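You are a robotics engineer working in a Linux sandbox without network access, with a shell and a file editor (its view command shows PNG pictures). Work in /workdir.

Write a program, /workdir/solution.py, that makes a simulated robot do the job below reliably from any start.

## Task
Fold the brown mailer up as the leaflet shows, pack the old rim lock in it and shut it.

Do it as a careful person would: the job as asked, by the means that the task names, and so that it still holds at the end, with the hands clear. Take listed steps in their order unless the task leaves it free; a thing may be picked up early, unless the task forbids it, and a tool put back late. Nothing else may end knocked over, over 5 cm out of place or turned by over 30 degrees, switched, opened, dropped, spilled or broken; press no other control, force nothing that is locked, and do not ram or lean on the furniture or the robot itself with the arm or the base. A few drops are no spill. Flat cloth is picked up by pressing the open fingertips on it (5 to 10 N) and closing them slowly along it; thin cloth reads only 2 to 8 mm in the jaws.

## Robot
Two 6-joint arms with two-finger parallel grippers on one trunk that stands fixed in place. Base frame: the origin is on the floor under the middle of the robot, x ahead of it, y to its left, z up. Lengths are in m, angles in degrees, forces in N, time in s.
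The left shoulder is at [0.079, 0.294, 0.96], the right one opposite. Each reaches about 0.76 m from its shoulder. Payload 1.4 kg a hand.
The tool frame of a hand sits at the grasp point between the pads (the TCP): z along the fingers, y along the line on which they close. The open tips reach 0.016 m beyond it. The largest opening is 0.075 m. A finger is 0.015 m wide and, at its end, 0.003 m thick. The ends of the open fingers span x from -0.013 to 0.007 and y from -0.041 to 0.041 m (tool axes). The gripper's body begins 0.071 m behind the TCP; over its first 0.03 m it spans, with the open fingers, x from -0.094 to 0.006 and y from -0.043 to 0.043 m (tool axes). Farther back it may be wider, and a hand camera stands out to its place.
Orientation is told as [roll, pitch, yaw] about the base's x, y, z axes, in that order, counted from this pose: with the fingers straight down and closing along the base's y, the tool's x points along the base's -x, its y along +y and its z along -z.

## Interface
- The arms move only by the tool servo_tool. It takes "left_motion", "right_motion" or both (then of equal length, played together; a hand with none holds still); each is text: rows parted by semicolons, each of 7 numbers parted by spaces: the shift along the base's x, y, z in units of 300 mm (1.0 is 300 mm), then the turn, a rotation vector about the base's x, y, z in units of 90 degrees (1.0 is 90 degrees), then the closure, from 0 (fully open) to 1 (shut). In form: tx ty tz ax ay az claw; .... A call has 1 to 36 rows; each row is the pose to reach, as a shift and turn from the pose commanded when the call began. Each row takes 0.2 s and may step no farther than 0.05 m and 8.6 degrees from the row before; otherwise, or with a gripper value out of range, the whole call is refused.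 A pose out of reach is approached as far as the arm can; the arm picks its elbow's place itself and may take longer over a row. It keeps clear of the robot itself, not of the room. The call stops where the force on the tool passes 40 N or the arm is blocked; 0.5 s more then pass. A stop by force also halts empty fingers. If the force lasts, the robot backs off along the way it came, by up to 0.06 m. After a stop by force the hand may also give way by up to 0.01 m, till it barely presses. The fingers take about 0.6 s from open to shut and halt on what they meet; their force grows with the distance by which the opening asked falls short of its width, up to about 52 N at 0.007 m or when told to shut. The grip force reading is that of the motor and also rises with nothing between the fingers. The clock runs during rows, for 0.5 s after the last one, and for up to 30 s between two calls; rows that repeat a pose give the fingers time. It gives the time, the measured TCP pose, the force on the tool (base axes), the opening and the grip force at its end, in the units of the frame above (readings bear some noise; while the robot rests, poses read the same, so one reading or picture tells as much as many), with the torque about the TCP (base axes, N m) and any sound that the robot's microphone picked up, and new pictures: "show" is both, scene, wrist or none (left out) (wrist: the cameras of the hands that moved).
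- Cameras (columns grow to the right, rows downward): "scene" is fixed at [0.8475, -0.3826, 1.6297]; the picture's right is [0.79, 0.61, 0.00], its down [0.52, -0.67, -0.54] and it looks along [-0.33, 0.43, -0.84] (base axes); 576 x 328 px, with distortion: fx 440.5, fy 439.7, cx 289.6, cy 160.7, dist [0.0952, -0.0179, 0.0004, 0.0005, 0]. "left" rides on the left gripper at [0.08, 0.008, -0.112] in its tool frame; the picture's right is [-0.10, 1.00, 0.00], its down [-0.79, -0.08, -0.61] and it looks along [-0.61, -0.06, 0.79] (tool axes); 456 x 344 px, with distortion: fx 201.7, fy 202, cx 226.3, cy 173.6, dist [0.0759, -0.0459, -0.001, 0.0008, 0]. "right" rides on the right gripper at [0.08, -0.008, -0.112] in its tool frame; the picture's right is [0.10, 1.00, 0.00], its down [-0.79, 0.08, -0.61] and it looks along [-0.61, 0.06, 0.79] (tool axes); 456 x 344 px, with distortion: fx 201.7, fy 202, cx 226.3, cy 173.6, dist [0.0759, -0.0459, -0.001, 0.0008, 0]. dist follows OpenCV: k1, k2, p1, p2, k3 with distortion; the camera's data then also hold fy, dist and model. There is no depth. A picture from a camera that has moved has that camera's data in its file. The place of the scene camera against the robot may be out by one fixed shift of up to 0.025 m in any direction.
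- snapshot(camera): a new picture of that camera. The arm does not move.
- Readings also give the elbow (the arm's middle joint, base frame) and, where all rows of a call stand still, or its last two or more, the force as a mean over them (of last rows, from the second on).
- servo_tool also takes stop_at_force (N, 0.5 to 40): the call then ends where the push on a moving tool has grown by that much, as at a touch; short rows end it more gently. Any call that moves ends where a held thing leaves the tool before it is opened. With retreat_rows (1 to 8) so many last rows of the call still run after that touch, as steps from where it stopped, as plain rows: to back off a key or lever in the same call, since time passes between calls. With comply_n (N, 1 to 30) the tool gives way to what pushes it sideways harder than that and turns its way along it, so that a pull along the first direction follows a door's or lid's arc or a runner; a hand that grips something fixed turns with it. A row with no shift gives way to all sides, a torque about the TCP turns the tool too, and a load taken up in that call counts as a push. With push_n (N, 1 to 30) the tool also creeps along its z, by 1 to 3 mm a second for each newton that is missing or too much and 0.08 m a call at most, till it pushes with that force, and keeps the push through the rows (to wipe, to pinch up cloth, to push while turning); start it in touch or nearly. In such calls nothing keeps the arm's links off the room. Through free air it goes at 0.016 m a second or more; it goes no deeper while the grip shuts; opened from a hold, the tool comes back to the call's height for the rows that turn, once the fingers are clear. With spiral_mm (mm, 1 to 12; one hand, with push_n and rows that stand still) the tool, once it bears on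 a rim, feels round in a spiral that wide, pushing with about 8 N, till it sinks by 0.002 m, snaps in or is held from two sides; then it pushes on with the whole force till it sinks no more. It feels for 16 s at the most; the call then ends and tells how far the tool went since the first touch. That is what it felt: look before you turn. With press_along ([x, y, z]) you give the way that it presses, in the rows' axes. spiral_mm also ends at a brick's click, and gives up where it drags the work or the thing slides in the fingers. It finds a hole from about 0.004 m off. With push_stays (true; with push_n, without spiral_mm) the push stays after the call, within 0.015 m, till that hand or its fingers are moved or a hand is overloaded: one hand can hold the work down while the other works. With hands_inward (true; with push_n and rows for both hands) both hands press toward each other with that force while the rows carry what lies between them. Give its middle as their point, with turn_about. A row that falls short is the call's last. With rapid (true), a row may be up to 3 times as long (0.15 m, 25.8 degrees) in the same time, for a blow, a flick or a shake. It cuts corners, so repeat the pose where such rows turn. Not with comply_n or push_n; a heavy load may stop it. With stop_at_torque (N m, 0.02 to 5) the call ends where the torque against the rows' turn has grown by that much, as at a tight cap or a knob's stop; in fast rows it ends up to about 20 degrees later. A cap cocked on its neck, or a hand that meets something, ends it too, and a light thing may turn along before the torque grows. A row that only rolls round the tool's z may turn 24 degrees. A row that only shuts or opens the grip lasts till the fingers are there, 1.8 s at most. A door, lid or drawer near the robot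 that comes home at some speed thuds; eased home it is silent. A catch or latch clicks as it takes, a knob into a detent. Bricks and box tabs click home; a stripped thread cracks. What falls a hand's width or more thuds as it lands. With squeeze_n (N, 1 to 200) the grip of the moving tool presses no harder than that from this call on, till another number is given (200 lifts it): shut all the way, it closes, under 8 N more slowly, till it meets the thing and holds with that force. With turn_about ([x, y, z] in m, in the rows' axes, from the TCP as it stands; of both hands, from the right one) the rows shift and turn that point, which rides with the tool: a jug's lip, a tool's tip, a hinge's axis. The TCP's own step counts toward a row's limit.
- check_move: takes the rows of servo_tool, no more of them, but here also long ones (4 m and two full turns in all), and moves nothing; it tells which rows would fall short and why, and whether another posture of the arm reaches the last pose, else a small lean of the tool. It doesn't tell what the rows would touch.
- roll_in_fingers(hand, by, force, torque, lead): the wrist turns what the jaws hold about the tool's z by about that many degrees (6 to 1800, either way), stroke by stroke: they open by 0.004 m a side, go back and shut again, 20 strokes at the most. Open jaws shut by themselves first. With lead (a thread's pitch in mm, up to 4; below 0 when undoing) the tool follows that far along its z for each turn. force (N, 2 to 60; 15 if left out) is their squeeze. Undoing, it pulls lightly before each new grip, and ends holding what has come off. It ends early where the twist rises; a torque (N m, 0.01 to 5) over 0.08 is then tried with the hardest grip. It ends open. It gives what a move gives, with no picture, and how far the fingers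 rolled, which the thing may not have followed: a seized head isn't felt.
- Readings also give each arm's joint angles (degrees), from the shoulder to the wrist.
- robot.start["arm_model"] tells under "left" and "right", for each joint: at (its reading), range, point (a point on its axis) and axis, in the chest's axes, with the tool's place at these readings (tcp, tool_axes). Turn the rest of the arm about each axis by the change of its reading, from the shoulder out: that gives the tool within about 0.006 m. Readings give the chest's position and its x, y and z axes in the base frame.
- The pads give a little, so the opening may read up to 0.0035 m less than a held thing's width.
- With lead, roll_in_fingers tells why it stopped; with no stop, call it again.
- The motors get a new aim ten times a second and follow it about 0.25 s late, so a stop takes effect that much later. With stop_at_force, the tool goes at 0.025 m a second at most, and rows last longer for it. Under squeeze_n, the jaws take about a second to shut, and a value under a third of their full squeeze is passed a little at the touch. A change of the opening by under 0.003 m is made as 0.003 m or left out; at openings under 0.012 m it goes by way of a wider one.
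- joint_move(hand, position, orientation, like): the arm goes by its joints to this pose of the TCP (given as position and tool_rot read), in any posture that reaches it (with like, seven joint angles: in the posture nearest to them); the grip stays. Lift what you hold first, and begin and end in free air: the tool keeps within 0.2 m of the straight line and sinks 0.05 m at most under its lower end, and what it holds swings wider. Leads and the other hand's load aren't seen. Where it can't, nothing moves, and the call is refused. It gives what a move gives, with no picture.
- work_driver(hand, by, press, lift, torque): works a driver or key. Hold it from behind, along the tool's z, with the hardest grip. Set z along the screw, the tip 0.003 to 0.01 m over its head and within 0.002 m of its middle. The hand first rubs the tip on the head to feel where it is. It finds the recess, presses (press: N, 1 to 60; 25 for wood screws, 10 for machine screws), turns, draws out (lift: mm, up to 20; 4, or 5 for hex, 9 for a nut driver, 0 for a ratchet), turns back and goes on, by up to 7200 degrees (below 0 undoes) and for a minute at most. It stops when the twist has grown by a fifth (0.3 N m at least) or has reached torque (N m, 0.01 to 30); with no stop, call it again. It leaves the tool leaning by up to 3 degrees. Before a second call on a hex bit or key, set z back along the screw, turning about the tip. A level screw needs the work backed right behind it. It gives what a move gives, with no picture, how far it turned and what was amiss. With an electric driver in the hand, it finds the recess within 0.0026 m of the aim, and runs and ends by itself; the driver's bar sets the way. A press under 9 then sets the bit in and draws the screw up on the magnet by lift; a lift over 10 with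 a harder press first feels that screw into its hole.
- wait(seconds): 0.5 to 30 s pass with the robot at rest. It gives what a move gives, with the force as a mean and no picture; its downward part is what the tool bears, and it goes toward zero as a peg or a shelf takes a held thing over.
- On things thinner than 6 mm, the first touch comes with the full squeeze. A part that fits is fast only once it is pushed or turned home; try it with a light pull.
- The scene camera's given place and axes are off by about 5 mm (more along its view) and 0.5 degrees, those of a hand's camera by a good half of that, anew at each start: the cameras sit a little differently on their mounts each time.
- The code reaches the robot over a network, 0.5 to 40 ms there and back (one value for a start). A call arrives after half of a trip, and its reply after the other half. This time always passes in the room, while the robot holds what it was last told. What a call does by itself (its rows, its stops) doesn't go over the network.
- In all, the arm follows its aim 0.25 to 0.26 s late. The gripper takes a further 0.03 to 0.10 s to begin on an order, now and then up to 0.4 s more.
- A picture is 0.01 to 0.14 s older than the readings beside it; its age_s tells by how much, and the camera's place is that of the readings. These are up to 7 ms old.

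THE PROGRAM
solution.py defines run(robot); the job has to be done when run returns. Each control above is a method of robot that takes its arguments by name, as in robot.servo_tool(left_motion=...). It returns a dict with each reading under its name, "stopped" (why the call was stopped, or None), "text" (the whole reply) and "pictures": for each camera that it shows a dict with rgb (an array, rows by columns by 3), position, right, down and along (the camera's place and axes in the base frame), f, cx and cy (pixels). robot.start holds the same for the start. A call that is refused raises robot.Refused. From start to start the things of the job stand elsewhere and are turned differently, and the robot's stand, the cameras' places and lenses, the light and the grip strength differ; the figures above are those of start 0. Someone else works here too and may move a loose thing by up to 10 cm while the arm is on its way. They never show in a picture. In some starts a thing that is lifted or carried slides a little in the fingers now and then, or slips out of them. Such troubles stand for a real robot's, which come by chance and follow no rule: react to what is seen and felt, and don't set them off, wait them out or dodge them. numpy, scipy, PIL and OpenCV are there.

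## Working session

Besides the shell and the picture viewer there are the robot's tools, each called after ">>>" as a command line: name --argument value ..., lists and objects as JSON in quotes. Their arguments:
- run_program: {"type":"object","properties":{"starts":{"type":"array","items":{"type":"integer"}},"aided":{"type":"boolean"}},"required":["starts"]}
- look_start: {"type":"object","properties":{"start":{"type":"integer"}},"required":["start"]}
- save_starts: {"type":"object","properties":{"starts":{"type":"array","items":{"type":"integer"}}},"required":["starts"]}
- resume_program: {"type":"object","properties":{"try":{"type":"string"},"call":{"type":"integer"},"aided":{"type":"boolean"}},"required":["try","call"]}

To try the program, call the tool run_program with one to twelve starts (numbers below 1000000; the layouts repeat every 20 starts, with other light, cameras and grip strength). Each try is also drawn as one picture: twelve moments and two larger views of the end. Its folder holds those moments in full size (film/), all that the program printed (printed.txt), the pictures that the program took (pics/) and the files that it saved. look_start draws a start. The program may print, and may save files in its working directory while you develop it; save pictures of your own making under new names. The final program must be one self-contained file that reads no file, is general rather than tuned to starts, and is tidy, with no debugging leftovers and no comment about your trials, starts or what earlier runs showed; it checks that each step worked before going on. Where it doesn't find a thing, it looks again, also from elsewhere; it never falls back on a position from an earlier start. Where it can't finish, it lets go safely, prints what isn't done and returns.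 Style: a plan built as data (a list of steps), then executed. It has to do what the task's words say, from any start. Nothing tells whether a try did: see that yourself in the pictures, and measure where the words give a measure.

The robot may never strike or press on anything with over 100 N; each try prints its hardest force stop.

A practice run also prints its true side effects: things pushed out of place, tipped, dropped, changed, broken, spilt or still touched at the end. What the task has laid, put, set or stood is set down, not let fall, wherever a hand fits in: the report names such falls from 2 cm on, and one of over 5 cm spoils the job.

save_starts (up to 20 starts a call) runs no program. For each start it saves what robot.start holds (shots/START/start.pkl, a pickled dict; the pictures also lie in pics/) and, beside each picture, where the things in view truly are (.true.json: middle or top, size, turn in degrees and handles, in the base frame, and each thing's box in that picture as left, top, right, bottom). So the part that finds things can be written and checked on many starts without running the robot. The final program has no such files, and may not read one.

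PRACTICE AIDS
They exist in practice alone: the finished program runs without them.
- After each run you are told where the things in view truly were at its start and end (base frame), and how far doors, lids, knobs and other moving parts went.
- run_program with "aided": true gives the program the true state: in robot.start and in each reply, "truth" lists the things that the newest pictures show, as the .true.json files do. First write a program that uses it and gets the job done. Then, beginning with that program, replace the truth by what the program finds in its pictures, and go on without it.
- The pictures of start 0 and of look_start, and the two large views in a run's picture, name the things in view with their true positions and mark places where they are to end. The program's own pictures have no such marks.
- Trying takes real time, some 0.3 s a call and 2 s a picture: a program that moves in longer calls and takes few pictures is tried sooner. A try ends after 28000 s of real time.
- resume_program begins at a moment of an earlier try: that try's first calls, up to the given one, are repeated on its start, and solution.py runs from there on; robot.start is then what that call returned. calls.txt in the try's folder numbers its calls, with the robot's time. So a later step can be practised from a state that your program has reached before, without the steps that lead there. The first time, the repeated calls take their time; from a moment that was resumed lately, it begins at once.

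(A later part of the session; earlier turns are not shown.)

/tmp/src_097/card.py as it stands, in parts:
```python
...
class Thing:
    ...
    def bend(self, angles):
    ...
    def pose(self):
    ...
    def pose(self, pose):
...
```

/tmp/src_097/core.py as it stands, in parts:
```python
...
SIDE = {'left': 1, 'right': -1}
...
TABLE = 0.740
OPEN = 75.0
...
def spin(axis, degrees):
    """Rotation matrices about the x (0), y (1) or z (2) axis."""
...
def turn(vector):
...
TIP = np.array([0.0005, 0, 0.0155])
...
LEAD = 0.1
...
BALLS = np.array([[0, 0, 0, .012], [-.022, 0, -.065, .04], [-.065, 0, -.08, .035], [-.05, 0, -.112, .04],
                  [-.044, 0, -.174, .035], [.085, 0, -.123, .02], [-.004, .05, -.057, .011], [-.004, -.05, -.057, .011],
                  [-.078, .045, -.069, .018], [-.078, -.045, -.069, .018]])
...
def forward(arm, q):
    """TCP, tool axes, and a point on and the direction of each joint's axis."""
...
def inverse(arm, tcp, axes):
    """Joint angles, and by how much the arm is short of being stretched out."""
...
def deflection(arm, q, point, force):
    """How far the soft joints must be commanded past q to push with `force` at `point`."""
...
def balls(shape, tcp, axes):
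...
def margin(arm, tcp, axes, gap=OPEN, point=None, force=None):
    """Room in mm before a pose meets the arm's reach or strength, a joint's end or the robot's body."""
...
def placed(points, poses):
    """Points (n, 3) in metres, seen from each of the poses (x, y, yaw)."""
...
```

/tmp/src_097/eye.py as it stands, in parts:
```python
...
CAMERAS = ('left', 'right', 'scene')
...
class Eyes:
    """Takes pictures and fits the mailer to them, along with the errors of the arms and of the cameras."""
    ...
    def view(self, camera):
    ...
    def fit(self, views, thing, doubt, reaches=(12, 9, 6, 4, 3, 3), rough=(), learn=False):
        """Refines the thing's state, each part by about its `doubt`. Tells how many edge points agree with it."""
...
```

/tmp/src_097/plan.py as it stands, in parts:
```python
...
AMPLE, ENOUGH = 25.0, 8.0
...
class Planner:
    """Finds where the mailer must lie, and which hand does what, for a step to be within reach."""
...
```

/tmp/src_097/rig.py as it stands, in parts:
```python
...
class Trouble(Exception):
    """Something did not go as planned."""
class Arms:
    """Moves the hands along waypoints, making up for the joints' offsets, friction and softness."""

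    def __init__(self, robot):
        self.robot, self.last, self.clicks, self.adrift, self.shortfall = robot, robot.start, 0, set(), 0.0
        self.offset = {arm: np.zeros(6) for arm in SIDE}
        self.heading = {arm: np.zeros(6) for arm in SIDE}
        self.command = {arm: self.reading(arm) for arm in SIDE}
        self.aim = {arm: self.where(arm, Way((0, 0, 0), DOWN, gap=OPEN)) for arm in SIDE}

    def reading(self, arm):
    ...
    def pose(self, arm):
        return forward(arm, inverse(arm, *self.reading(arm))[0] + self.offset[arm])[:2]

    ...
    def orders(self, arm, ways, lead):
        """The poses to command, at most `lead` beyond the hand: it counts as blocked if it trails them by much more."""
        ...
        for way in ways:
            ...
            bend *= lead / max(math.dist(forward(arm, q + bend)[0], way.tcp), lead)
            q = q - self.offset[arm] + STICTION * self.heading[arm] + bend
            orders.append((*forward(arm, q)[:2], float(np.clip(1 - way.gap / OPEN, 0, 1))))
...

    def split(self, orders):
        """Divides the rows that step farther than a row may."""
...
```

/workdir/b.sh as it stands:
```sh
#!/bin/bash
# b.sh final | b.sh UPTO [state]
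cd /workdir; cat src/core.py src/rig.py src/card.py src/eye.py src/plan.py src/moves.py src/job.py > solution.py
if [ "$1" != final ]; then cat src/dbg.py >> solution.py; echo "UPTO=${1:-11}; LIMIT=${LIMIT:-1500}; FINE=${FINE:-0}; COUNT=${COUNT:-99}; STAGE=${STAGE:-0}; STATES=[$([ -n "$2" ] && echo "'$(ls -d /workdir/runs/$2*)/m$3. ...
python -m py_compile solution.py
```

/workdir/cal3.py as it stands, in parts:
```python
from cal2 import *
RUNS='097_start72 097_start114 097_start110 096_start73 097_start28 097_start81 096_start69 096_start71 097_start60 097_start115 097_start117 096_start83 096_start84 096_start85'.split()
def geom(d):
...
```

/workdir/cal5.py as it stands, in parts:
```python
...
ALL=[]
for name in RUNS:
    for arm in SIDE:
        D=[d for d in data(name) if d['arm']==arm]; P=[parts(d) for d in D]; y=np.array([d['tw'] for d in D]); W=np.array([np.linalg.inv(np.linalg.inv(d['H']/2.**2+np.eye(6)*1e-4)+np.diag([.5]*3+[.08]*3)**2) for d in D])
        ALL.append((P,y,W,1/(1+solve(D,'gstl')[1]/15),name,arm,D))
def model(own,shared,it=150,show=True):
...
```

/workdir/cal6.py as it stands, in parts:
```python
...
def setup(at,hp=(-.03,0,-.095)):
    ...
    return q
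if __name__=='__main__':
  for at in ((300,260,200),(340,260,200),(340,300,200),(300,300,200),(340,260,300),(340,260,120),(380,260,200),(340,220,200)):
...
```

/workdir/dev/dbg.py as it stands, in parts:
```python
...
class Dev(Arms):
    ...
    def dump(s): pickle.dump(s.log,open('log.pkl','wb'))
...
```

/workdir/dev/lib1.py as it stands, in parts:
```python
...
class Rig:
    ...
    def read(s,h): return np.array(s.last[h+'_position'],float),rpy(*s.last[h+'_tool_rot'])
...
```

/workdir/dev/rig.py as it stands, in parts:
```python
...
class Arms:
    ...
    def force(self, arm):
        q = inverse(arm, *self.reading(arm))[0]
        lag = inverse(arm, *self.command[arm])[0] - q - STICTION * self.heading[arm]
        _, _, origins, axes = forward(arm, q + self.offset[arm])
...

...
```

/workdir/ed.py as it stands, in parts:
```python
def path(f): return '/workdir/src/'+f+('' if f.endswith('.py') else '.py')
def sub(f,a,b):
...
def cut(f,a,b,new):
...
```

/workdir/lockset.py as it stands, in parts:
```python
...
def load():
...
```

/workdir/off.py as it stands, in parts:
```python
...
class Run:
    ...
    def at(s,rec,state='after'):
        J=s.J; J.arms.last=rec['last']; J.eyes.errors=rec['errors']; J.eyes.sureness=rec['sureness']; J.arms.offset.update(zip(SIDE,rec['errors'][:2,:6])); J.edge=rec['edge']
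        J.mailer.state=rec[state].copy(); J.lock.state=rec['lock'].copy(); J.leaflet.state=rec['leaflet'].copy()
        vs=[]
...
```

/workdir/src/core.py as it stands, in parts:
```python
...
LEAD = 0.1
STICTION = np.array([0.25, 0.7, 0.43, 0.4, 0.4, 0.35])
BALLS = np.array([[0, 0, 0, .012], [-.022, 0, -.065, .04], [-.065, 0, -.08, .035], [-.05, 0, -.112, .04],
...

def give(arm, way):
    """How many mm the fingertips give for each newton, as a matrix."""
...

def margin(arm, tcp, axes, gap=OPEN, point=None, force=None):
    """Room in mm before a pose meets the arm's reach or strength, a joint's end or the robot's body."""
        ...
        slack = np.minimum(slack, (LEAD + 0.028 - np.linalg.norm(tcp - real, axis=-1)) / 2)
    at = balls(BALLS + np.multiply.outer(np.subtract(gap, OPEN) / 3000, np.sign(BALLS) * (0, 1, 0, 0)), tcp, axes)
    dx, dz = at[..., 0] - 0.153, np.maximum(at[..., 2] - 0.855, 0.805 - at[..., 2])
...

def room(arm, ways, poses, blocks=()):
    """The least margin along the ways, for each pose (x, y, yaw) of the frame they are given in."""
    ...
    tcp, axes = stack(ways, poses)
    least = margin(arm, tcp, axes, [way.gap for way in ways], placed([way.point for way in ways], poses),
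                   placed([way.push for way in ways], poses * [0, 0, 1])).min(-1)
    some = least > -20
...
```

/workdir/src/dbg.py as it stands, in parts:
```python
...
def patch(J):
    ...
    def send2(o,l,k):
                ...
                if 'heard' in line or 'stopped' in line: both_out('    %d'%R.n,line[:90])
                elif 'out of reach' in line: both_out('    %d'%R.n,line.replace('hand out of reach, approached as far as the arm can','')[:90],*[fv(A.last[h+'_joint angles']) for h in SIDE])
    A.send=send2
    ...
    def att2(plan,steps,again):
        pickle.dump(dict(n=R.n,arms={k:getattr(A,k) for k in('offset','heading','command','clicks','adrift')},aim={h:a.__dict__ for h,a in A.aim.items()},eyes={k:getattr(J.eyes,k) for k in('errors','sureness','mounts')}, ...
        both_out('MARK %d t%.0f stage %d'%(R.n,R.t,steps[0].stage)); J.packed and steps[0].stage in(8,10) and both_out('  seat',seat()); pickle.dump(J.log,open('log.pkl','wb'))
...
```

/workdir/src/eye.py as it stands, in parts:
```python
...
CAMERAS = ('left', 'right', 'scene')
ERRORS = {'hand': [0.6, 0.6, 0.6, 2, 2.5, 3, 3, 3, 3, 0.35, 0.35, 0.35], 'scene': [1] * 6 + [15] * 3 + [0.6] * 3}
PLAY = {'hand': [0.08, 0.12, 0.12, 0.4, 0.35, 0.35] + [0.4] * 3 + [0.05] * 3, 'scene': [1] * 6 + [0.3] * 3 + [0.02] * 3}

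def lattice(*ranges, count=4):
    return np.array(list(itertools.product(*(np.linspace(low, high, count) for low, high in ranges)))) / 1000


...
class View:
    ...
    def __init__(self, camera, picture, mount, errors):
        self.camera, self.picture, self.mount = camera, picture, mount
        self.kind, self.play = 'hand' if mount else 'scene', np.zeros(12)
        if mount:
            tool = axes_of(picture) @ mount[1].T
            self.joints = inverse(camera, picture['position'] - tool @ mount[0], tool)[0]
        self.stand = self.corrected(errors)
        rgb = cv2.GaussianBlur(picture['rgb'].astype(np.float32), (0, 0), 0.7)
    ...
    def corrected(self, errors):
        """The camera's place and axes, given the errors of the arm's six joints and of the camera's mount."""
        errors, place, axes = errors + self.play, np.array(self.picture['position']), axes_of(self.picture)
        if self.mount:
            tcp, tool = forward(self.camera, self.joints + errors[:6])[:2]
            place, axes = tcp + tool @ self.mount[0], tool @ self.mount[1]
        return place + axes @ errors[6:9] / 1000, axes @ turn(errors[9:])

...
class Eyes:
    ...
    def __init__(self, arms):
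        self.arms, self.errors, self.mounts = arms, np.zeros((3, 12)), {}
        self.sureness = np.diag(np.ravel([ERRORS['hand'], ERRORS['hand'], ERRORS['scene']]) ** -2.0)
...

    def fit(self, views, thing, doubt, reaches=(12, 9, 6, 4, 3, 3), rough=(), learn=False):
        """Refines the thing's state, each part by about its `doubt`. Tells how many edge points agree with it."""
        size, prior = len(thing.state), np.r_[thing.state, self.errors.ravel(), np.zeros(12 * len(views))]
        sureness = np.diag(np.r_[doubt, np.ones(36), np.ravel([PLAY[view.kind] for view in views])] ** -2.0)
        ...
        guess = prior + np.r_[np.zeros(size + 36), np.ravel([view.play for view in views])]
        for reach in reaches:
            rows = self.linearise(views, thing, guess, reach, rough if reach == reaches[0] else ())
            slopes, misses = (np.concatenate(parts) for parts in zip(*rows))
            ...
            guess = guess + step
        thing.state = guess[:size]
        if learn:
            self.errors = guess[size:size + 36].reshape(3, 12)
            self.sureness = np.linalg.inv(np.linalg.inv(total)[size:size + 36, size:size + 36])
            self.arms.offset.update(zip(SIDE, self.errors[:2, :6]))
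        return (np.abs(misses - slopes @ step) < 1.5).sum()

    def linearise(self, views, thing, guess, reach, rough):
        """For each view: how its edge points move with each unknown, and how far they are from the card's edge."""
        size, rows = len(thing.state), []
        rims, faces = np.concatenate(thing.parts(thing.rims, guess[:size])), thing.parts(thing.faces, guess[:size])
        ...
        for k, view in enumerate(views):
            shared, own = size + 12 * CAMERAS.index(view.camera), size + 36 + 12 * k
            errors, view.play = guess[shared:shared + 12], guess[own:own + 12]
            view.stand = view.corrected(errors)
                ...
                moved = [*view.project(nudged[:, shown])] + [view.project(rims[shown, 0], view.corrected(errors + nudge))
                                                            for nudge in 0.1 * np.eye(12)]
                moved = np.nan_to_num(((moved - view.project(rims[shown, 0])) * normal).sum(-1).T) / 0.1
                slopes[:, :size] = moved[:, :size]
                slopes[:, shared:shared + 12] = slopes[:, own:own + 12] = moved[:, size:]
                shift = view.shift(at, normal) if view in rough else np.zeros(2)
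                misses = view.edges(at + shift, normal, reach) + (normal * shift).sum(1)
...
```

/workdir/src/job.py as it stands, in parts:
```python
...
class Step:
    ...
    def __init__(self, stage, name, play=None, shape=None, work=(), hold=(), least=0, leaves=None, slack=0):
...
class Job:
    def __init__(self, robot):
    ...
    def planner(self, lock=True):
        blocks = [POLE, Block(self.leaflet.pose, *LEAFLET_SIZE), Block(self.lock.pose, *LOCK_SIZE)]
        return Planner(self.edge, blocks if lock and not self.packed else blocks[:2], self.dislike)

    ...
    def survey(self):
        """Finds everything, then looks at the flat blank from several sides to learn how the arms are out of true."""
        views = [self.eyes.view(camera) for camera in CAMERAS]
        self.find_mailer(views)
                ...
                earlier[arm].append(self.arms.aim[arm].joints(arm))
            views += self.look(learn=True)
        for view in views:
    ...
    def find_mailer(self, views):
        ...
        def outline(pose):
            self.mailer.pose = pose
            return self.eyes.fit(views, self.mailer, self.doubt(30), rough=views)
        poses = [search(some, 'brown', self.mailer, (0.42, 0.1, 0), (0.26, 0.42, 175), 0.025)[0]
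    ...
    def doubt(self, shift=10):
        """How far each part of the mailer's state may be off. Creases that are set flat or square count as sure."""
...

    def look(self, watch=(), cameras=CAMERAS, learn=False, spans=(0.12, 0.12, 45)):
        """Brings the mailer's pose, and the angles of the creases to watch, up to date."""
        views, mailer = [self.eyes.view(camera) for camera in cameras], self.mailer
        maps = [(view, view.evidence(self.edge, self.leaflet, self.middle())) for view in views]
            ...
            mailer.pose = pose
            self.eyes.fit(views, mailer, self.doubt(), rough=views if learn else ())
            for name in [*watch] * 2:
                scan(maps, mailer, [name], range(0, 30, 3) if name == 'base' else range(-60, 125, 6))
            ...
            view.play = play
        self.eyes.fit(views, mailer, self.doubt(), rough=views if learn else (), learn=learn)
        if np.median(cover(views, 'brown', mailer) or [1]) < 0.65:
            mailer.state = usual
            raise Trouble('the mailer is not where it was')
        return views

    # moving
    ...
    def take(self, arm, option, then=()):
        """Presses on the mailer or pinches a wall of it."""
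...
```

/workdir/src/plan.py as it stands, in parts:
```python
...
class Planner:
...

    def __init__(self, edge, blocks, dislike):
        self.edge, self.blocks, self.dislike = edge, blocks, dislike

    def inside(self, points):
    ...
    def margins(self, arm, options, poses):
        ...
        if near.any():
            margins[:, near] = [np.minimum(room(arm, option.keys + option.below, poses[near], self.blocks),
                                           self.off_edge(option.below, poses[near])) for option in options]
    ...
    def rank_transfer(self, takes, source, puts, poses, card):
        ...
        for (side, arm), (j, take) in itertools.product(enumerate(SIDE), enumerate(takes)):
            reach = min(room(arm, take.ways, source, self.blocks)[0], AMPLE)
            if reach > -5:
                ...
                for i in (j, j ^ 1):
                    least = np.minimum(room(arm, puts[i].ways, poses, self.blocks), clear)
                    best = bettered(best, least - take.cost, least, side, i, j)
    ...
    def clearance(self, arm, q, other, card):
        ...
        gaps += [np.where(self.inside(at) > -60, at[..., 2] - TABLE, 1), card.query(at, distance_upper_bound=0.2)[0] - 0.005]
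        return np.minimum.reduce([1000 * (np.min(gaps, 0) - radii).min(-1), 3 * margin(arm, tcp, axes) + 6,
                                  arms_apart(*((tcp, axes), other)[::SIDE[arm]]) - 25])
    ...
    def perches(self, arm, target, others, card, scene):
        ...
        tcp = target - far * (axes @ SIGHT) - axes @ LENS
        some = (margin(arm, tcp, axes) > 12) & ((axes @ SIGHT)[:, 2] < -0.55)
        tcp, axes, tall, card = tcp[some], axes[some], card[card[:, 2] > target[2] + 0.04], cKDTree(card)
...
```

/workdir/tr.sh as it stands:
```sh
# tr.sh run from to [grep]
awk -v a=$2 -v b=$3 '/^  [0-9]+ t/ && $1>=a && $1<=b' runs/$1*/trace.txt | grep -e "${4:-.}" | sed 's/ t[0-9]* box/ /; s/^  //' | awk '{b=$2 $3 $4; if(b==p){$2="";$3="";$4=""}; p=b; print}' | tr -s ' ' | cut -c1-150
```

```bash
cd /workdir; cat > b_.py <<'E'
from cal6 import *
import cal5
q=setup((340,260,200))
for P,y,W,w,name,arm,D in ALL:
    s=SIDE[arm]; c=forward(arm,q)[0]
    for p,d in zip(P,D):
        tcp,tool=forward(arm,d['q'])[:2]; pp=tcp+tool@d['mount'][0]; ax=tool@d['mount'][1]
        p['r']=np.array([np.r_[ax.T@np.cross(z,pp-c)*1000*np.pi/180,ax.T@z] for z in (np.eye(3)*[s,1,s])[:2]]); p['y']=p['r'][1:]; p['1']=p['c'][1:2]
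model('cmbr','cbrw',100); model('cmbr','1yzw',100)
E
python b_.py; cat > a_.py <<'E'
from ed import *
sub('core', """STICTION = np.array""", """MIDDLE = np.array([7, 12, 97, 71, 90, 7.0])
USUAL = np.array([0, 0.6, 0, 0, 0, 0, 0, 0, 1, 0, -1.1, 0])
STICTION = np.array""")
sub('core', """def give(arm, way):""", """def sag(arm, q):
    \"\"\"How far the joints give under the hand's weight without the motors seeing it.\"\"\"
    tcp, axes = forward(arm, q)[:2]
    return deflection(arm, q, tcp + axes @ (-0.03, 0, -0.095), (0, 0, -0.7))


def foot(arm, errors):
    \"\"\"How a whole arm is turned and shifted against its readings, which hold best in the middle of its reach.

    The errors are those of the six joints, then a further shift in mm and a turn.\"\"\"
    lean, (read, true) = turn(errors[9:12]), forward(arm, [MIDDLE, MIDDLE + errors[:6]])[0]
    return lean, read + errors[6:9] / 1000 - lean @ true


def true_pose(arm, errors, q):
    (lean, shift), (tcp, axes) = foot(arm, errors), forward(arm, q + errors[:6])[:2]
    return lean @ tcp + shift, lean @ axes


def motors(arm, errors, tcp, axes):
    \"\"\"Like `inverse`, for the readings at which the tool truly has this pose.\"\"\"
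    lean, shift = foot(arm, errors)
    q, slack = inverse(arm, (tcp - shift) @ lean, lean.T @ axes)
    return q - errors[:6], slack


def give(arm, way):""")
cut('core', "def margin(arm, tcp, axes, gap=OPEN", "    at = balls(BALLS", """def margin(arm, errors, tcp, axes, gap=OPEN, point=None, force=None):
    \"\"\"Room in mm before a pose meets the arm's reach or strength, a joint's end or the robot's body.\"\"\"
    (q, slack), real = motors(arm, errors, tcp, axes), tcp
    q = q + deflection(arm, q, point, force) if np.any(force) else q
    tcp, axes = forward(arm, q)[:2]
    slack = np.minimum(slack, (LEAD + 0.028 - np.linalg.norm(tcp - real, axis=-1)) / 2)
""")
sub('core', "def room(arm, ways, poses, blocks=()):", "def room(arm, errors, ways, poses, blocks=()):")
sub('core', """    least = margin(arm, tcp, axes, [way.gap for way in ways], placed([way.point for way in ways], poses),
""", """    least = margin(arm, errors, tcp, axes, [way.gap for way in ways], placed([way.point for way in ways], poses),
""")
sub('rig', "self.offset = {arm: np.zeros(6) for arm in SIDE}", "self.errors = dict.fromkeys(SIDE, USUAL)")
sub('rig', """        return forward(arm, inverse(arm, *self.reading(arm))[0] + self.offset[arm])[:2]""", """        q = inverse(arm, *self.reading(arm))[0]
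        return true_pose(arm, self.errors[arm], q + sag(arm, q))""")
sub('rig', """            q = q - self.offset[arm] + STICTION * self.heading[arm] + bend""", """            q = motors(arm, self.errors[arm], way.tcp, way.axes)[0] - sag(arm, q) + STICTION * self.heading[arm] + bend""")
sub('rig', "making up for the joints' offsets, friction and softness", "making up for the arms' errors, friction and softness")
cut('eye', "ERRORS = {", "\n\ndef lattice", """ERRORS = {'hand': [0.4, 0.3, 0.4, 2.3, 1.4, 2.4] + [1.2, 1.8, 1.4, 0.2, 0.3, 0.01] + [2, 2.2, 3.3, 0.25, 0.25, 0.3],
          'scene': [1] * 12 + [15] * 3 + [0.6] * 3}
PLAY = {'hand': [0.08, 0.12, 0.12, 0.4, 0.35, 0.35] + [0.01] * 6 + [0.4] * 3 + [0.05] * 3,
        'scene': [1] * 12 + [0.3] * 3 + [0.02] * 3}
EACH, SHARED = 18, 54
""")
sub('eye', "'hand' if mount else 'scene', np.zeros(12)", "'hand' if mount else 'scene', np.zeros(EACH)")
sub('eye', """            self.joints = inverse(camera, picture['position'] - tool @ mount[0], tool)[0]
""", """            q = inverse(camera, picture['position'] - tool @ mount[0], tool)[0]
            self.joints = q + sag(camera, q)
""")
sub('eye', "given the errors of the arm's six joints and of the camera's mount", "given the errors of its arm and then those of its mount")
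sub('eye', "tcp, tool = forward(self.camera, self.joints + errors[:6])[:2]", "tcp, tool = true_pose(self.camera, errors, self.joints)")
sub('eye', "return place + axes @ errors[6:9] / 1000, axes @ turn(errors[9:])", "return place + axes @ errors[12:15] / 1000, axes @ turn(errors[15:])")
sub('eye', "arms, np.zeros((3, 12)), {}", "arms, np.tile(np.r_[USUAL, np.zeros(6)], (3, 1)), {}")
cut('eye', "        size, prior = len(thing.state), np.r_", "        for reach in reaches:", """        size, prior = len(thing.state), np.r_[thing.state, self.errors.ravel(), np.zeros(EACH * len(views))]
        shared = slice(size, size + SHARED)
        sureness = np.diag(np.r_[doubt, np.ones(SHARED), np.ravel([PLAY[view.kind] for view in views])] ** -2.0)
        sureness[shared, shared] = self.sureness
        guess = prior + np.r_[np.zeros(size + SHARED), np.ravel([view.play for view in views])]
""")
cut('eye', "            self.errors = guess[size", "        return (np.abs(misses", """            self.errors = guess[shared].reshape(3, EACH)
            self.sureness = np.linalg.inv(np.linalg.inv(total)[shared, shared])
            self.arms.errors.update(zip(SIDE, self.errors))
""")
sub('eye', """size + 12 * CAMERAS.index(view.camera), size + 36 + 12 * k
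            errors, view.play = guess[shared:shared + 12], guess[own:own + 12]""", """size + EACH * CAMERAS.index(view.camera), size + SHARED + EACH * k
            errors, view.play = guess[shared:shared + EACH], guess[own:own + EACH]""")
sub('eye', "for nudge in 0.1 * np.eye(12)]", "for nudge in 0.1 * np.eye(EACH)]")
sub('eye', "slopes[:, shared:shared + 12] = slopes[:, own:own + 12] =", "slopes[:, shared:shared + EACH] = slopes[:, own:own + EACH] =")
sub('plan', """    def __init__(self, edge, blocks, dislike):
        self.edge, self.blocks, self.dislike = edge, blocks, dislike
""", """    def __init__(self, errors, edge, blocks, dislike):
        self.errors, self.edge, self.blocks, self.dislike = errors, edge, blocks, dislike

    def room(self, arm, ways, poses):
        return room(arm, self.errors[arm], ways, poses, self.blocks)
""")
sub('plan', "room(arm, option.keys + option.below, poses[near], self.blocks),", "self.room(arm, option.keys + option.below, poses[near]),")
sub('plan', "min(room(arm, take.ways, source, self.blocks)[0], AMPLE)", "min(self.room(arm, take.ways, source)[0], AMPLE)")
sub('plan', "room(arm, puts[i].ways, poses, self.blocks), clear)", "self.room(arm, puts[i].ways, poses), clear)")
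sub('plan', "3 * margin(arm, tcp, axes) + 6,", "3 * margin(arm, self.errors[arm], tcp, axes) + 6,")
sub('plan', "(margin(arm, tcp, axes) > 12)", "(margin(arm, self.errors[arm], tcp, axes) > 12)")
sub('job', "return Planner(self.edge,", "return Planner(self.arms.errors, self.edge,")
sub('dbg', "('offset','heading'", "('errors','heading'")
E
python a_.py; ./b.sh 11; cat ed.py
```

```text
cmbr / cbrw chi 7.56 max 10.8
  sd [0.39, 0.27, 0.36, 2.14, 1.24, 2.19, 1.86, 2.01, 3.35, 0.23, 0.2, 0.35, 1.03, 1.63, 1.4, 0.16, 0.29] 
  mu [0.024, 0.57, 0.205, 0.211, -0.03, 0.185, 0.014, 0.054, 0.918, 0.089, -1.09, 0.667]
cmbr / 1yzw chi 7.56 max 10.8
  sd [0.39, 0.28, 0.41, 2.15, 1.24, 2.2, 1.86, 2.02, 3.35, 0.22, 0.2, 0.35, 1.04, 1.63, 1.35, 0.18, 0.28] 
  mu [0.599, -1.106, 0.92, 0.68]
def path(f): return '/workdir/src/'+f+('' if f.endswith('.py') else '.py')
def sub(f,a,b):
    s=open(path(f)).read(); assert s.count(a)==1,(f,s.count(a),a); open(path(f),'w').write(s.replace(a,b))
def cut(f,a,b,new):
    s=open(path(f)).read(); assert s.count(a)==1,(f,s.count(a),a); i=s.index(a); j=s.index(b,i+1) if b else len(s); open(path(f),'w').write(s[:i]+new+s[j:])
```

```bash
cd /workdir; cat > a_.py <<'E'
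from ed import *
cut('core', "    (q, slack), real = motors", "    at = balls(BALLS", """    q, slack = motors(arm, errors, tcp, axes)
    tcp, axes = real = forward(arm, q)[:2]
    if np.any(force):
        q = q + deflection(arm, q, point, force)
        tcp, axes = forward(arm, q)[:2]
        slack = np.minimum(slack, (LEAD + 0.028 - np.linalg.norm(tcp - real[0], axis=-1)) / 2)
""")
E
python a_.py; sed -i "s/J.arms.offset.update(zip(SIDE,rec\['errors'\]\[:2,:6\]))/J.arms.errors.update(zip(SIDE,rec['errors']))/" off.py
cat > cal7.py <<'E'
from off import *
import os
RUNS='097_start72 097_start114 097_start110 096_start73 097_start28 097_start81 096_start69 096_start71 097_start60 097_start115 097_start117 096_start83 096_start84 096_start85'.split()
def good(rec): return np.abs(rec['after'][:2]-rec['true'][:2]*1000).max()<30
def star(name):
    f='/tmp/star_%s.pkl'%name
    if os.path.exists(f): return pickle.load(open(f,'rb'))
    r=Run(name); J=r.J; e=Eyes(J.arms); E0,S0=e.errors,e.sureness; E,S=E0,S0
    for k,rec in enumerate(r.L):
        if not good(rec): continue
        vs=r.at({**rec,'errors':E,'sureness':S}); J.mailer.pose=rec['true']; J.mailer.bend(rec['angles']); J.mailer['base']=rec['after'][3]*(rec['angles'].get('base',0)>1)
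        J.eyes.fit(vs,J.mailer,np.r_[.5,.5,.4,np.full(len(J.mailer.state)-3,.7)],rough=vs if k<5 else (),learn=True); E,S=J.eyes.errors,J.eyes.sureness
    pickle.dump(E,open(f,'wb')); return E
def place(rec,pose,Es,model):
    o=[]
    for i,arm in enumerate(SIDE):
        q=np.delete(rec['last'][arm+'_joint angles'],2); t,a=true_pose(arm,Es[i],q+sag(arm,q)); t=t+a@TIP; m,a=model(i,arm,q); m=m+a@TIP
        if t[2]-TABLE<.215 and math.dist(t[:2],rec['true'][:2])<.26 and (t[2]-TABLE<.17 or math.dist(t[:2],rec['true'][:2])<.13):
            o.append(1000*(spin(2,-rec['true'][2])@(t-[*rec['true'][:2],0])-spin(2,-pose[2])@(m-[*pose[:2],0])))
    return o
def replay(name,mode):
    f='/tmp/rep_%s_%s.pkl'%(name,mode); r=Run(name); J=r.J; e=Eyes(J.arms); E,S=e.errors,e.sureness; Es=star(name); P=[]; EE={}
    for k,rec in enumerate(r.L):
        if not good(rec): continue
        if mode=='old': P+=place(rec,rec['after'][:3]/[1000,1000,1],Es,lambda i,arm,q:forward(arm,q+rec['errors'][i,:6])[:2]); continue
        vs=r.at({**rec,'errors':E,'sureness':S})
        if k<4: J.mailer.state=rec['before'].copy() if k==0 else last; J.eyes.fit(vs,J.mailer,J.doubt(),rough=vs)
        else: J.eyes.fit(vs,J.mailer,J.doubt())
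        J.eyes.fit(vs,J.mailer,J.doubt(),rough=vs if k<4 else (),learn=k<4 or mode=='all' or mode=='flat' and J.mailer['front']<20); E,S=J.eyes.errors,J.eyes.sureness; last=J.mailer.state.copy(); EE[rec['calls'][-1][1]]=(E,S,last)
        P+=place(rec,J.mailer.pose,Es,lambda i,arm,q:true_pose(arm,E[i],q+sag(arm,q)))
    P=np.array(P); pickle.dump((P,EE),open(f,'wb')); n=np.linalg.norm(P,axis=1)
    return '%s mean%s rms %.1f max %.1f'%(mode,P.mean(0),np.sqrt((n**2).mean()),n.max())
if __name__=='__main__':
  for name in RUNS[int(sys.argv[1])::2]: print(name,*[replay(name,m) for m in sys.argv[2:]],sep=' | ',flush=True)
E
export OMP_NUM_THREADS=1 OPENBLAS_NUM_THREADS=1; (python cal7.py 0 old survey all > /tmp/c0.txt 2>&1 &  python cal7.py 1 old survey all > /tmp/c1.txt 2>&1; wait); cat /tmp/c0.txt /tmp/c1.txt
```

```text
097_start72 | old mean[-1.6  3.5 -2.2] rms 9.2 max 17.5 | survey mean[-0.   1.6 -0.4] rms 2.7 max 4.5 | all mean[ 0.2  0.7 -0.3] rms 1.6 max 3.5
097_start110 | old mean[ 0.2  1.1 -0.9] rms 3.6 max 8.1 | survey mean[0.  0.2 0.5] rms 2.4 max 5.9 | all mean[ 0.2  0.  -0. ] rms 1.5 max 3.6
097_start28 | old mean[-0.4  1.  -1.5] rms 4.4 max 12.0 | survey mean[ 0.2  0.6 -1.3] rms 3.3 max 9.0 | all mean[ 0.2  0.5 -1. ] rms 3.2 max 7.8
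096_start69 | old mean[0.9 1.3 0.7] rms 4.0 max 6.3 | survey mean[0.3 0.4 0.3] rms 2.3 max 7.2 | all mean[0.1 0.3 0.5] rms 1.7 max 5.0
097_start60 | old mean[ 0.1  0.8 -0.5] rms 3.1 max 7.6 | survey mean[0.1 0.8 0.1] rms 2.7 max 6.3 | all mean[-0.1  0.5 -0.3] rms 1.7 max 3.9
097_start117 | old mean[-0.3  0.9  0.2] rms 2.8 max 5.3 | survey mean[-0.7  0.6  0.1] rms 2.0 max 4.0 | all mean[-0.3  0.6 -0. ] rms 1.6 max 4.1
096_start84 | old mean[-0.4 -0.3 -1.4] rms 3.2 max 6.6 | survey mean[-0.2 -0.4 -0.5] rms 2.0 max 3.7 | all mean[-0.2 -0.4  0. ] rms 1.4 max 4.1
097_start114 | old mean[ 0.5  1.3 -0.6] rms 6.3 max 17.8 | survey mean[ 0.2  0.1 -1. ] rms 3.0 max 5.0 | all mean[ 0.3 -0.4 -0.1] rms 2.0 max 4.3
096_start73 | old mean[-0.5  0.2 -0.2] rms 2.7 max 6.9 | survey mean[-0.8  0.1  0.7] rms 2.3 max 4.1 | all mean[-0.4 -0.2  0.6] rms 1.7 max 4.5
097_start81 | old mean[ 0.9  1.4 -0.1] rms 4.1 max 7.6 | survey mean[ 0.6  0.4 -0.2] rms 2.6 max 5.0 | all mean[ 0.5  0.3 -0.2] rms 2.0 max 3.8
096_start71 | old mean[-0.5  0.1 -1.1] rms 6.5 max 31.9 | survey mean[-0.5 -0.2  0.1] rms 2.0 max 7.0 | all mean[-0.1 -0.2 -0.1] rms 2.0 max 7.0
097_start115 | old mean[-0.2  0.8 -2. ] rms 3.1 max 4.8 | survey mean[ 0.2  0.5 -1.4] rms 2.3 max 3.7 | all mean[-0.1  0.1 -0.6] rms 1.6 max 3.5
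096_start83 | old mean[ 0.7  0.  -0.3] rms 4.1 max 6.8 | survey mean[ 0.2 -0.1  0.4] rms 1.7 max 3.5 | all mean[0.  0.  0.1] rms 1.4 max 3.5
096_start85 | old mean[-0.   1.5 -1.1] rms 5.7 max 9.8 | survey mean[-0.3  1.  -0.9] rms 2.4 max 4.4 | all mean[ 0.2  0.3 -0.7] rms 1.6 max 2.8
```

```bash
cd /workdir; cat > a_.py <<'E'
from ed import *
sub('eye', "reaches=(12, 9, 6, 4, 3, 3), rough=(), learn=False):", "reaches=(12, 9, 6, 4, 3, 3), rough=()):")
cut('eye', "        thing.state = guess[:size]", "    def linearise", """        thing.state = guess[:size]
        self.lesson = guess[shared].reshape(3, EACH), np.linalg.inv(np.linalg.inv(total)[shared, shared])
        return (np.abs(misses - slopes @ step) < 1.5).sum()

    def learn(self):
        \"\"\"Keeps what the last fit has shown of the errors.\"\"\"
        self.errors, self.sureness = self.lesson
        self.arms.errors.update(zip(SIDE, self.errors))

""")
sub('eye', """        for arm in SIDE:
            (tcp, axes), picture = arms.reading(arm)""", """        self.lesson = self.errors, self.sureness
        for arm in SIDE:
            (tcp, axes), picture = arms.reading(arm)""")
sub('job', "views += self.look(learn=True)", "views += self.look(rough=True)")
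sub('job', "def look(self, watch=(), cameras=CAMERAS, learn=False, spans=(0.12, 0.12, 45)):", "def look(self, watch=(), rough=False, spans=(0.12, 0.12, 45)):")
sub('job', "views, mailer = [self.eyes.view(camera) for camera in cameras], self.mailer", "views, mailer = self.eyes.views(), self.mailer")
sub('job', """            self.eyes.fit(views, mailer, self.doubt(), rough=views if learn else ())
""", """            self.eyes.fit(views, mailer, self.doubt(), rough=rough)
""")
sub('job', """        self.eyes.fit(views, mailer, self.doubt(), rough=views if learn else (), learn=learn)
""", """        self.eyes.fit(views, mailer, self.doubt(), rough=rough)
""")
sub('job', """            raise Trouble('the mailer is not where it was')
""", """            raise Trouble('the mailer is not where it was')
        self.eyes.learn()
""")
sub('job', "self.doubt(30), rough=views)", "self.doubt(30), rough=True)")
sub('eye', "rough=()):", "rough=False):")
sub('eye', "rough if reach == reaches[0] else ())", "rough and reach == reaches[0])")
sub('eye', "if view in rough else np.zeros(2)", "if rough else np.zeros(2)")
sub('eye', """    def fit(self, views""", """    def views(self):
        return [self.view(camera) for camera in CAMERAS]

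    def fit(self, views""")
s=open(path('job')).read(); s=s.replace("[self.eyes.view(camera) for camera in CAMERAS]","self.eyes.views()"); open(path('job'),'w').write(s)
E
python a_.py; ./b.sh 11; grep -n "MARK" runs/097_start114/out.txt | tail -7; bash tr.sh 097_start114 745 905; grep "look" runs/097_start114/trace.txt | tail -16
```

```text
119:MARK 758 t1146 stage 9
124:MARK 779 t1183 stage 10
131:MARK 825 t1232 stage 10
141:MARK 849 t1267 stage 9
145:MARK 865 t1310 stage 9
150:MARK 881 t1352 stage 9
154:MARK 893 t1382 stage 9
745 (384 214 68) |r(-61 27 107) e(2 4 1) w0 |l(19 46 124) e(-1 0 -2) w2 lw=147
746 |r(-60 26 107) e(2 3 1) w0
747 |r(-60 26 107) e(2 2 1) w0
748 |r(-60 25 107) e(2 2 1) w0
749 |r(-60 25 107) e(2 2 1) w0
750 |r(-149 19 192) e(1 -1 1) w0 |l(19 47 124) e(0 1 -2) w2 lw=87
751 |r(-202 71 268) e(0 0 -3) w75
752 |l(19 47 125) e(0 0 0) w2
753 |l(20 48 124) e(1 1 -1) w75 li=-9
754 |l(22 95 212) e(1 1 1) w75
755 |l(53 61 270) e(2 1 1) w75
759 |l(87 99 239) e(-8 1 -1) w75
760 |l(95 99 237) e(0 1 -3) w75
761 |r(-1 46 220) e(4 0 2) w75
765 |r(-5 48 161) e(-1 1 -7) w75
766 |r(-5 49 161) e(-1 2 -7) w2 li=-1
767 (386 215 70) |r(-5 83 133) e(-1 5 0) w2 li=-26 tu=108
768 |r(-5 83 132) e(-2 5 -1) w2
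769 (386 215 69) |r(-6 82 132) e(-1 4 -1) w2 
770 |r(-6 82 133) e(-1 4 -1) w2
771 |r(-6 82 132) e(-1 4 -1) w2
772 |r(-6 82 132) e(-1 4 -1) w2
773 (388 213 68) |r(-5 61 152) e(0 2 -4) w2 li=-12 tu=62
774 |r(-5 61 152) e(0 1 -4) w36
775 |r(-38 30 177) e(0 -1 -3) w36
776 |r(-204 79 269) e(-2 -1 -2) w75
780 |l(94 99 236) e(0 1 -3) w75
781 |r(-6 78 213) e(0 0 0) w39
785 |r(-6 79 163) e(0 1 0) w39
786 |r(-6 34 160) e(0 -6 -2) w39 li=1
787 |r(-7 4 161) e(-1 -5 -2) w39 li=9
788 |r(-7 2 152) e(0 -3 -1) w39 tu=75
789 |r(-8 0 140) e(-1 -3 -4) w39 li=18 tu=86
790 |r(-7 -3 135) e(-1 -5 0) w39 li=22 tu=92
791 |r(-7 -8 129) e(-1 -7 3) w36 li=26 tu=95
792 |r(-7 -8 129) e(0 -7 2) w36
793 |r(-7 -7 128) e(0 -6 2) w36 tu=97
794 |r(-7 -6 128) e(0 -5 1) w36
795 |r(-7 -5 128) e(0 -4 1) w36 tu=101
796 |r(-8 -22 114) e(-1 -6 -1) w36 li=34
797 |r(-8 -22 114) e(-1 -6 -1) w36
798 |r(-7 -22 114) e(0 -6 -1) w36
799 |r(-7 -22 115) e(0 -6 0) w36
800 |r(-7 -20 114) e(0 -4 -1) w36
801 |r(-8 -35 99) e(-1 -7 -2) w36 li=43
802 |r(-8 -34 98) e(-1 -6 -2) w36
803 |r(-8 -33 99) e(-1 -5 -2) w36
804 |r(-7 -33 99) e(0 -5 -2) w36
805 |r(-7 -33 99) e(0 -5 -1) w36
806 |r(-8 -45 79) e(-1 -8 -5) w37 li=55 tu=98
807 |r(-7 -43 80) e(0 -6 -4) w37
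808 |r(-7 -43 80) e(0 -6 -3) w36
809 (384 213 66) |r(-7 -44 79) e(-3 -3 -4) w36 
810 (381 212 65) |r(-6 -45 79) e(-5 -1 -5) w36 
811 |r(-7 -54 56) e(-6 -6 -13) w36 li=71 tu=88
812 |r(-7 -54 55) e(-5 -6 -14) w36 tu=85
813 |r(-6 -54 57) e(-5 -6 -12) w36
814 (368 219 67) |r(-6 -60 64) e(-2 3 -4) w36 li=68 tu=75
815 |r(-6 -60 65) e(-2 3 -4) w36
816 |r(2 -70 57) e(6 -5 4) w36 li=82 tu=69
817 |r(-10 -64 37) e(-6 0 -16) w36
818 |r(-11 -64 39) e(-6 1 -14) w36 li=80
819 |r(-9 -65 42) e(-5 0 -11) w36
820 |r(-7 -66 51) e(-3 -1 -2) w36 li=74
821 |r(-5 -71 56) e(1 -5 5) w36 li=71
822 |r(-5 -78 46) e(2 -12 -5) w61 li=64 tu=63
823 |r(-26 -82 130) e(0 -1 1) w61 li=44
824 |l(96 80 241) e(1 0 2) w75
825 |r(-201 51 272) e(0 0 1) w75
829 |r(-30 -78 141) e(-21 12 -2) w75
834 (352 224 56) |r(-7 -55 104) e(-21 6 -21) w75 
835 (334 233 57) |r(-11 -72 103) e(-27 10 -22) w2 li=60 tu=14
836 (248 289 60) |r(-17 -76 73) e(-8 -8 -60) w2 li=85 tu=-5 tilt=6
837 |r(-17 -76 74) e(-7 -9 -59) w2
838 |r(-17 -76 74) e(-7 -9 -60) w2
839 |r(-17 -76 74) e(-8 -8 -60) w2
840 |r(-17 -76 74) e(-8 -8 -60) w2
841 |r(-17 -76 73) e(-8 -8 -60) w2
842 (262 276 65) |r(-22 -58 131) e(-13 11 -25) w2 li=53 tu=-1 tilt=1
843 |r(-22 -59 131) e(-13 10 -25) w36
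844 |r(-54 -96 154) e(-15 4 -27) w36
845 |r(-221 -55 246) e(-16 5 -24) w75
853 |l(39 -53 87) e(-1 1 -3) w75 li=60
857 |l(39 -56 51) e(1 -4 20) w75 li=89 tu=-7
858 |l(39 -56 50) e(1 -4 19) w75
859 (264 278 66) |l(40 -74 55) e(6 -22 24) w28 tu=-23
860 |l(40 -74 55) e(6 -22 24) w28
861 |l(40 -76 63) e(0 -3 8) w18 tu=-32
862 |l(40 -77 54) e(-1 -3 -1) w53 tu=-7
863 |l(35 -69 141) e(0 2 -3) w53 li=54
864 |l(64 5 182) e(-1 1 -3) w75
865 |r(-199 -20 272) e(-1 -1 -2) w75
869 |l(41 -53 86) e(2 1 -4) w75 li=60
873 |l(41 -55 50) e(3 -3 19) w75 li=88
874 |l(41 -55 50) e(3 -3 19) w75
875 (266 280 67) |l(41 -73 55) e(7 -22 24) w28 tu=-23
876 |l(41 -73 55) e(7 -22 24) w28
877 |l(41 -77 62) e(-1 -4 7) w19 tu=-31
878 |l(43 -78 73) e(1 -5 18) w53 li=78 tu=-6
879 |l(36 -69 141) e(0 2 -3) w53 li=54
880 |l(46 21 189) e(-1 1 -3) w75
881 |r(-198 -15 274) e(0 0 -1) w75
885 (278 255 50) |l(68 -14 85) e(3 0 -5) w75 tu=-4
889 |l(70 -15 82) e(2 -1 -3) w75
890 |l(70 -15 82) e(2 -1 -3) w75
891 |l(63 -14 172) e(0 2 -3) w75 li=51
892 |l(-63 68 251) e(-1 1 -3) w75
893 |r(-186 -75 276) e(-2 0 0) w75
897 |l(19 -53 87) e(0 1 -3) w75 li=59
901 |l(19 -57 51) e(2 -4 20) w75 li=88 tu=-6
902 |l(19 -56 51) e(2 -4 20) w75
903 (283 257 51) |l(21 -76 57) e(9 -26 26) w26 tu=-20
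904 |l(21 -76 57) e(9 -26 26) w26
905 |l(20 -80 64) e(-1 -4 7) w16 tu=-29
   look 734 err(-7 -4 -1) cov0.97 
   look 758 err(-7 -3 -1) cov0.92 
   look 764 err(-6 -3 -1) cov0.93 
   look 779 err(-7 -3 -1) cov0.97 
   look 784 err(-7 -2 -1) cov0.98 
   look 828 err(-8 -3 -1) cov0.99 
   look 833 err(1 -7 0) cov0.83 
   look 849 err(-5 -4 -1) cov0.98 tu 9/-1
   look 852 err(-5 -3 -1) cov0.98 
   look 856 err(-6 -2 -1) cov0.99 
   look 868 err(-5 -3 -1) cov0.99 
   look 872 err(-5 -1 -2) cov1.00 
   look 884 err(-4 -3 -1) cov0.99 
   look 888 err(-6 -5 -1) cov0.97 
   look 896 err(-5 -4 -1) cov0.97 
   look 900 err(-7 -2 -2) cov0.97 
```

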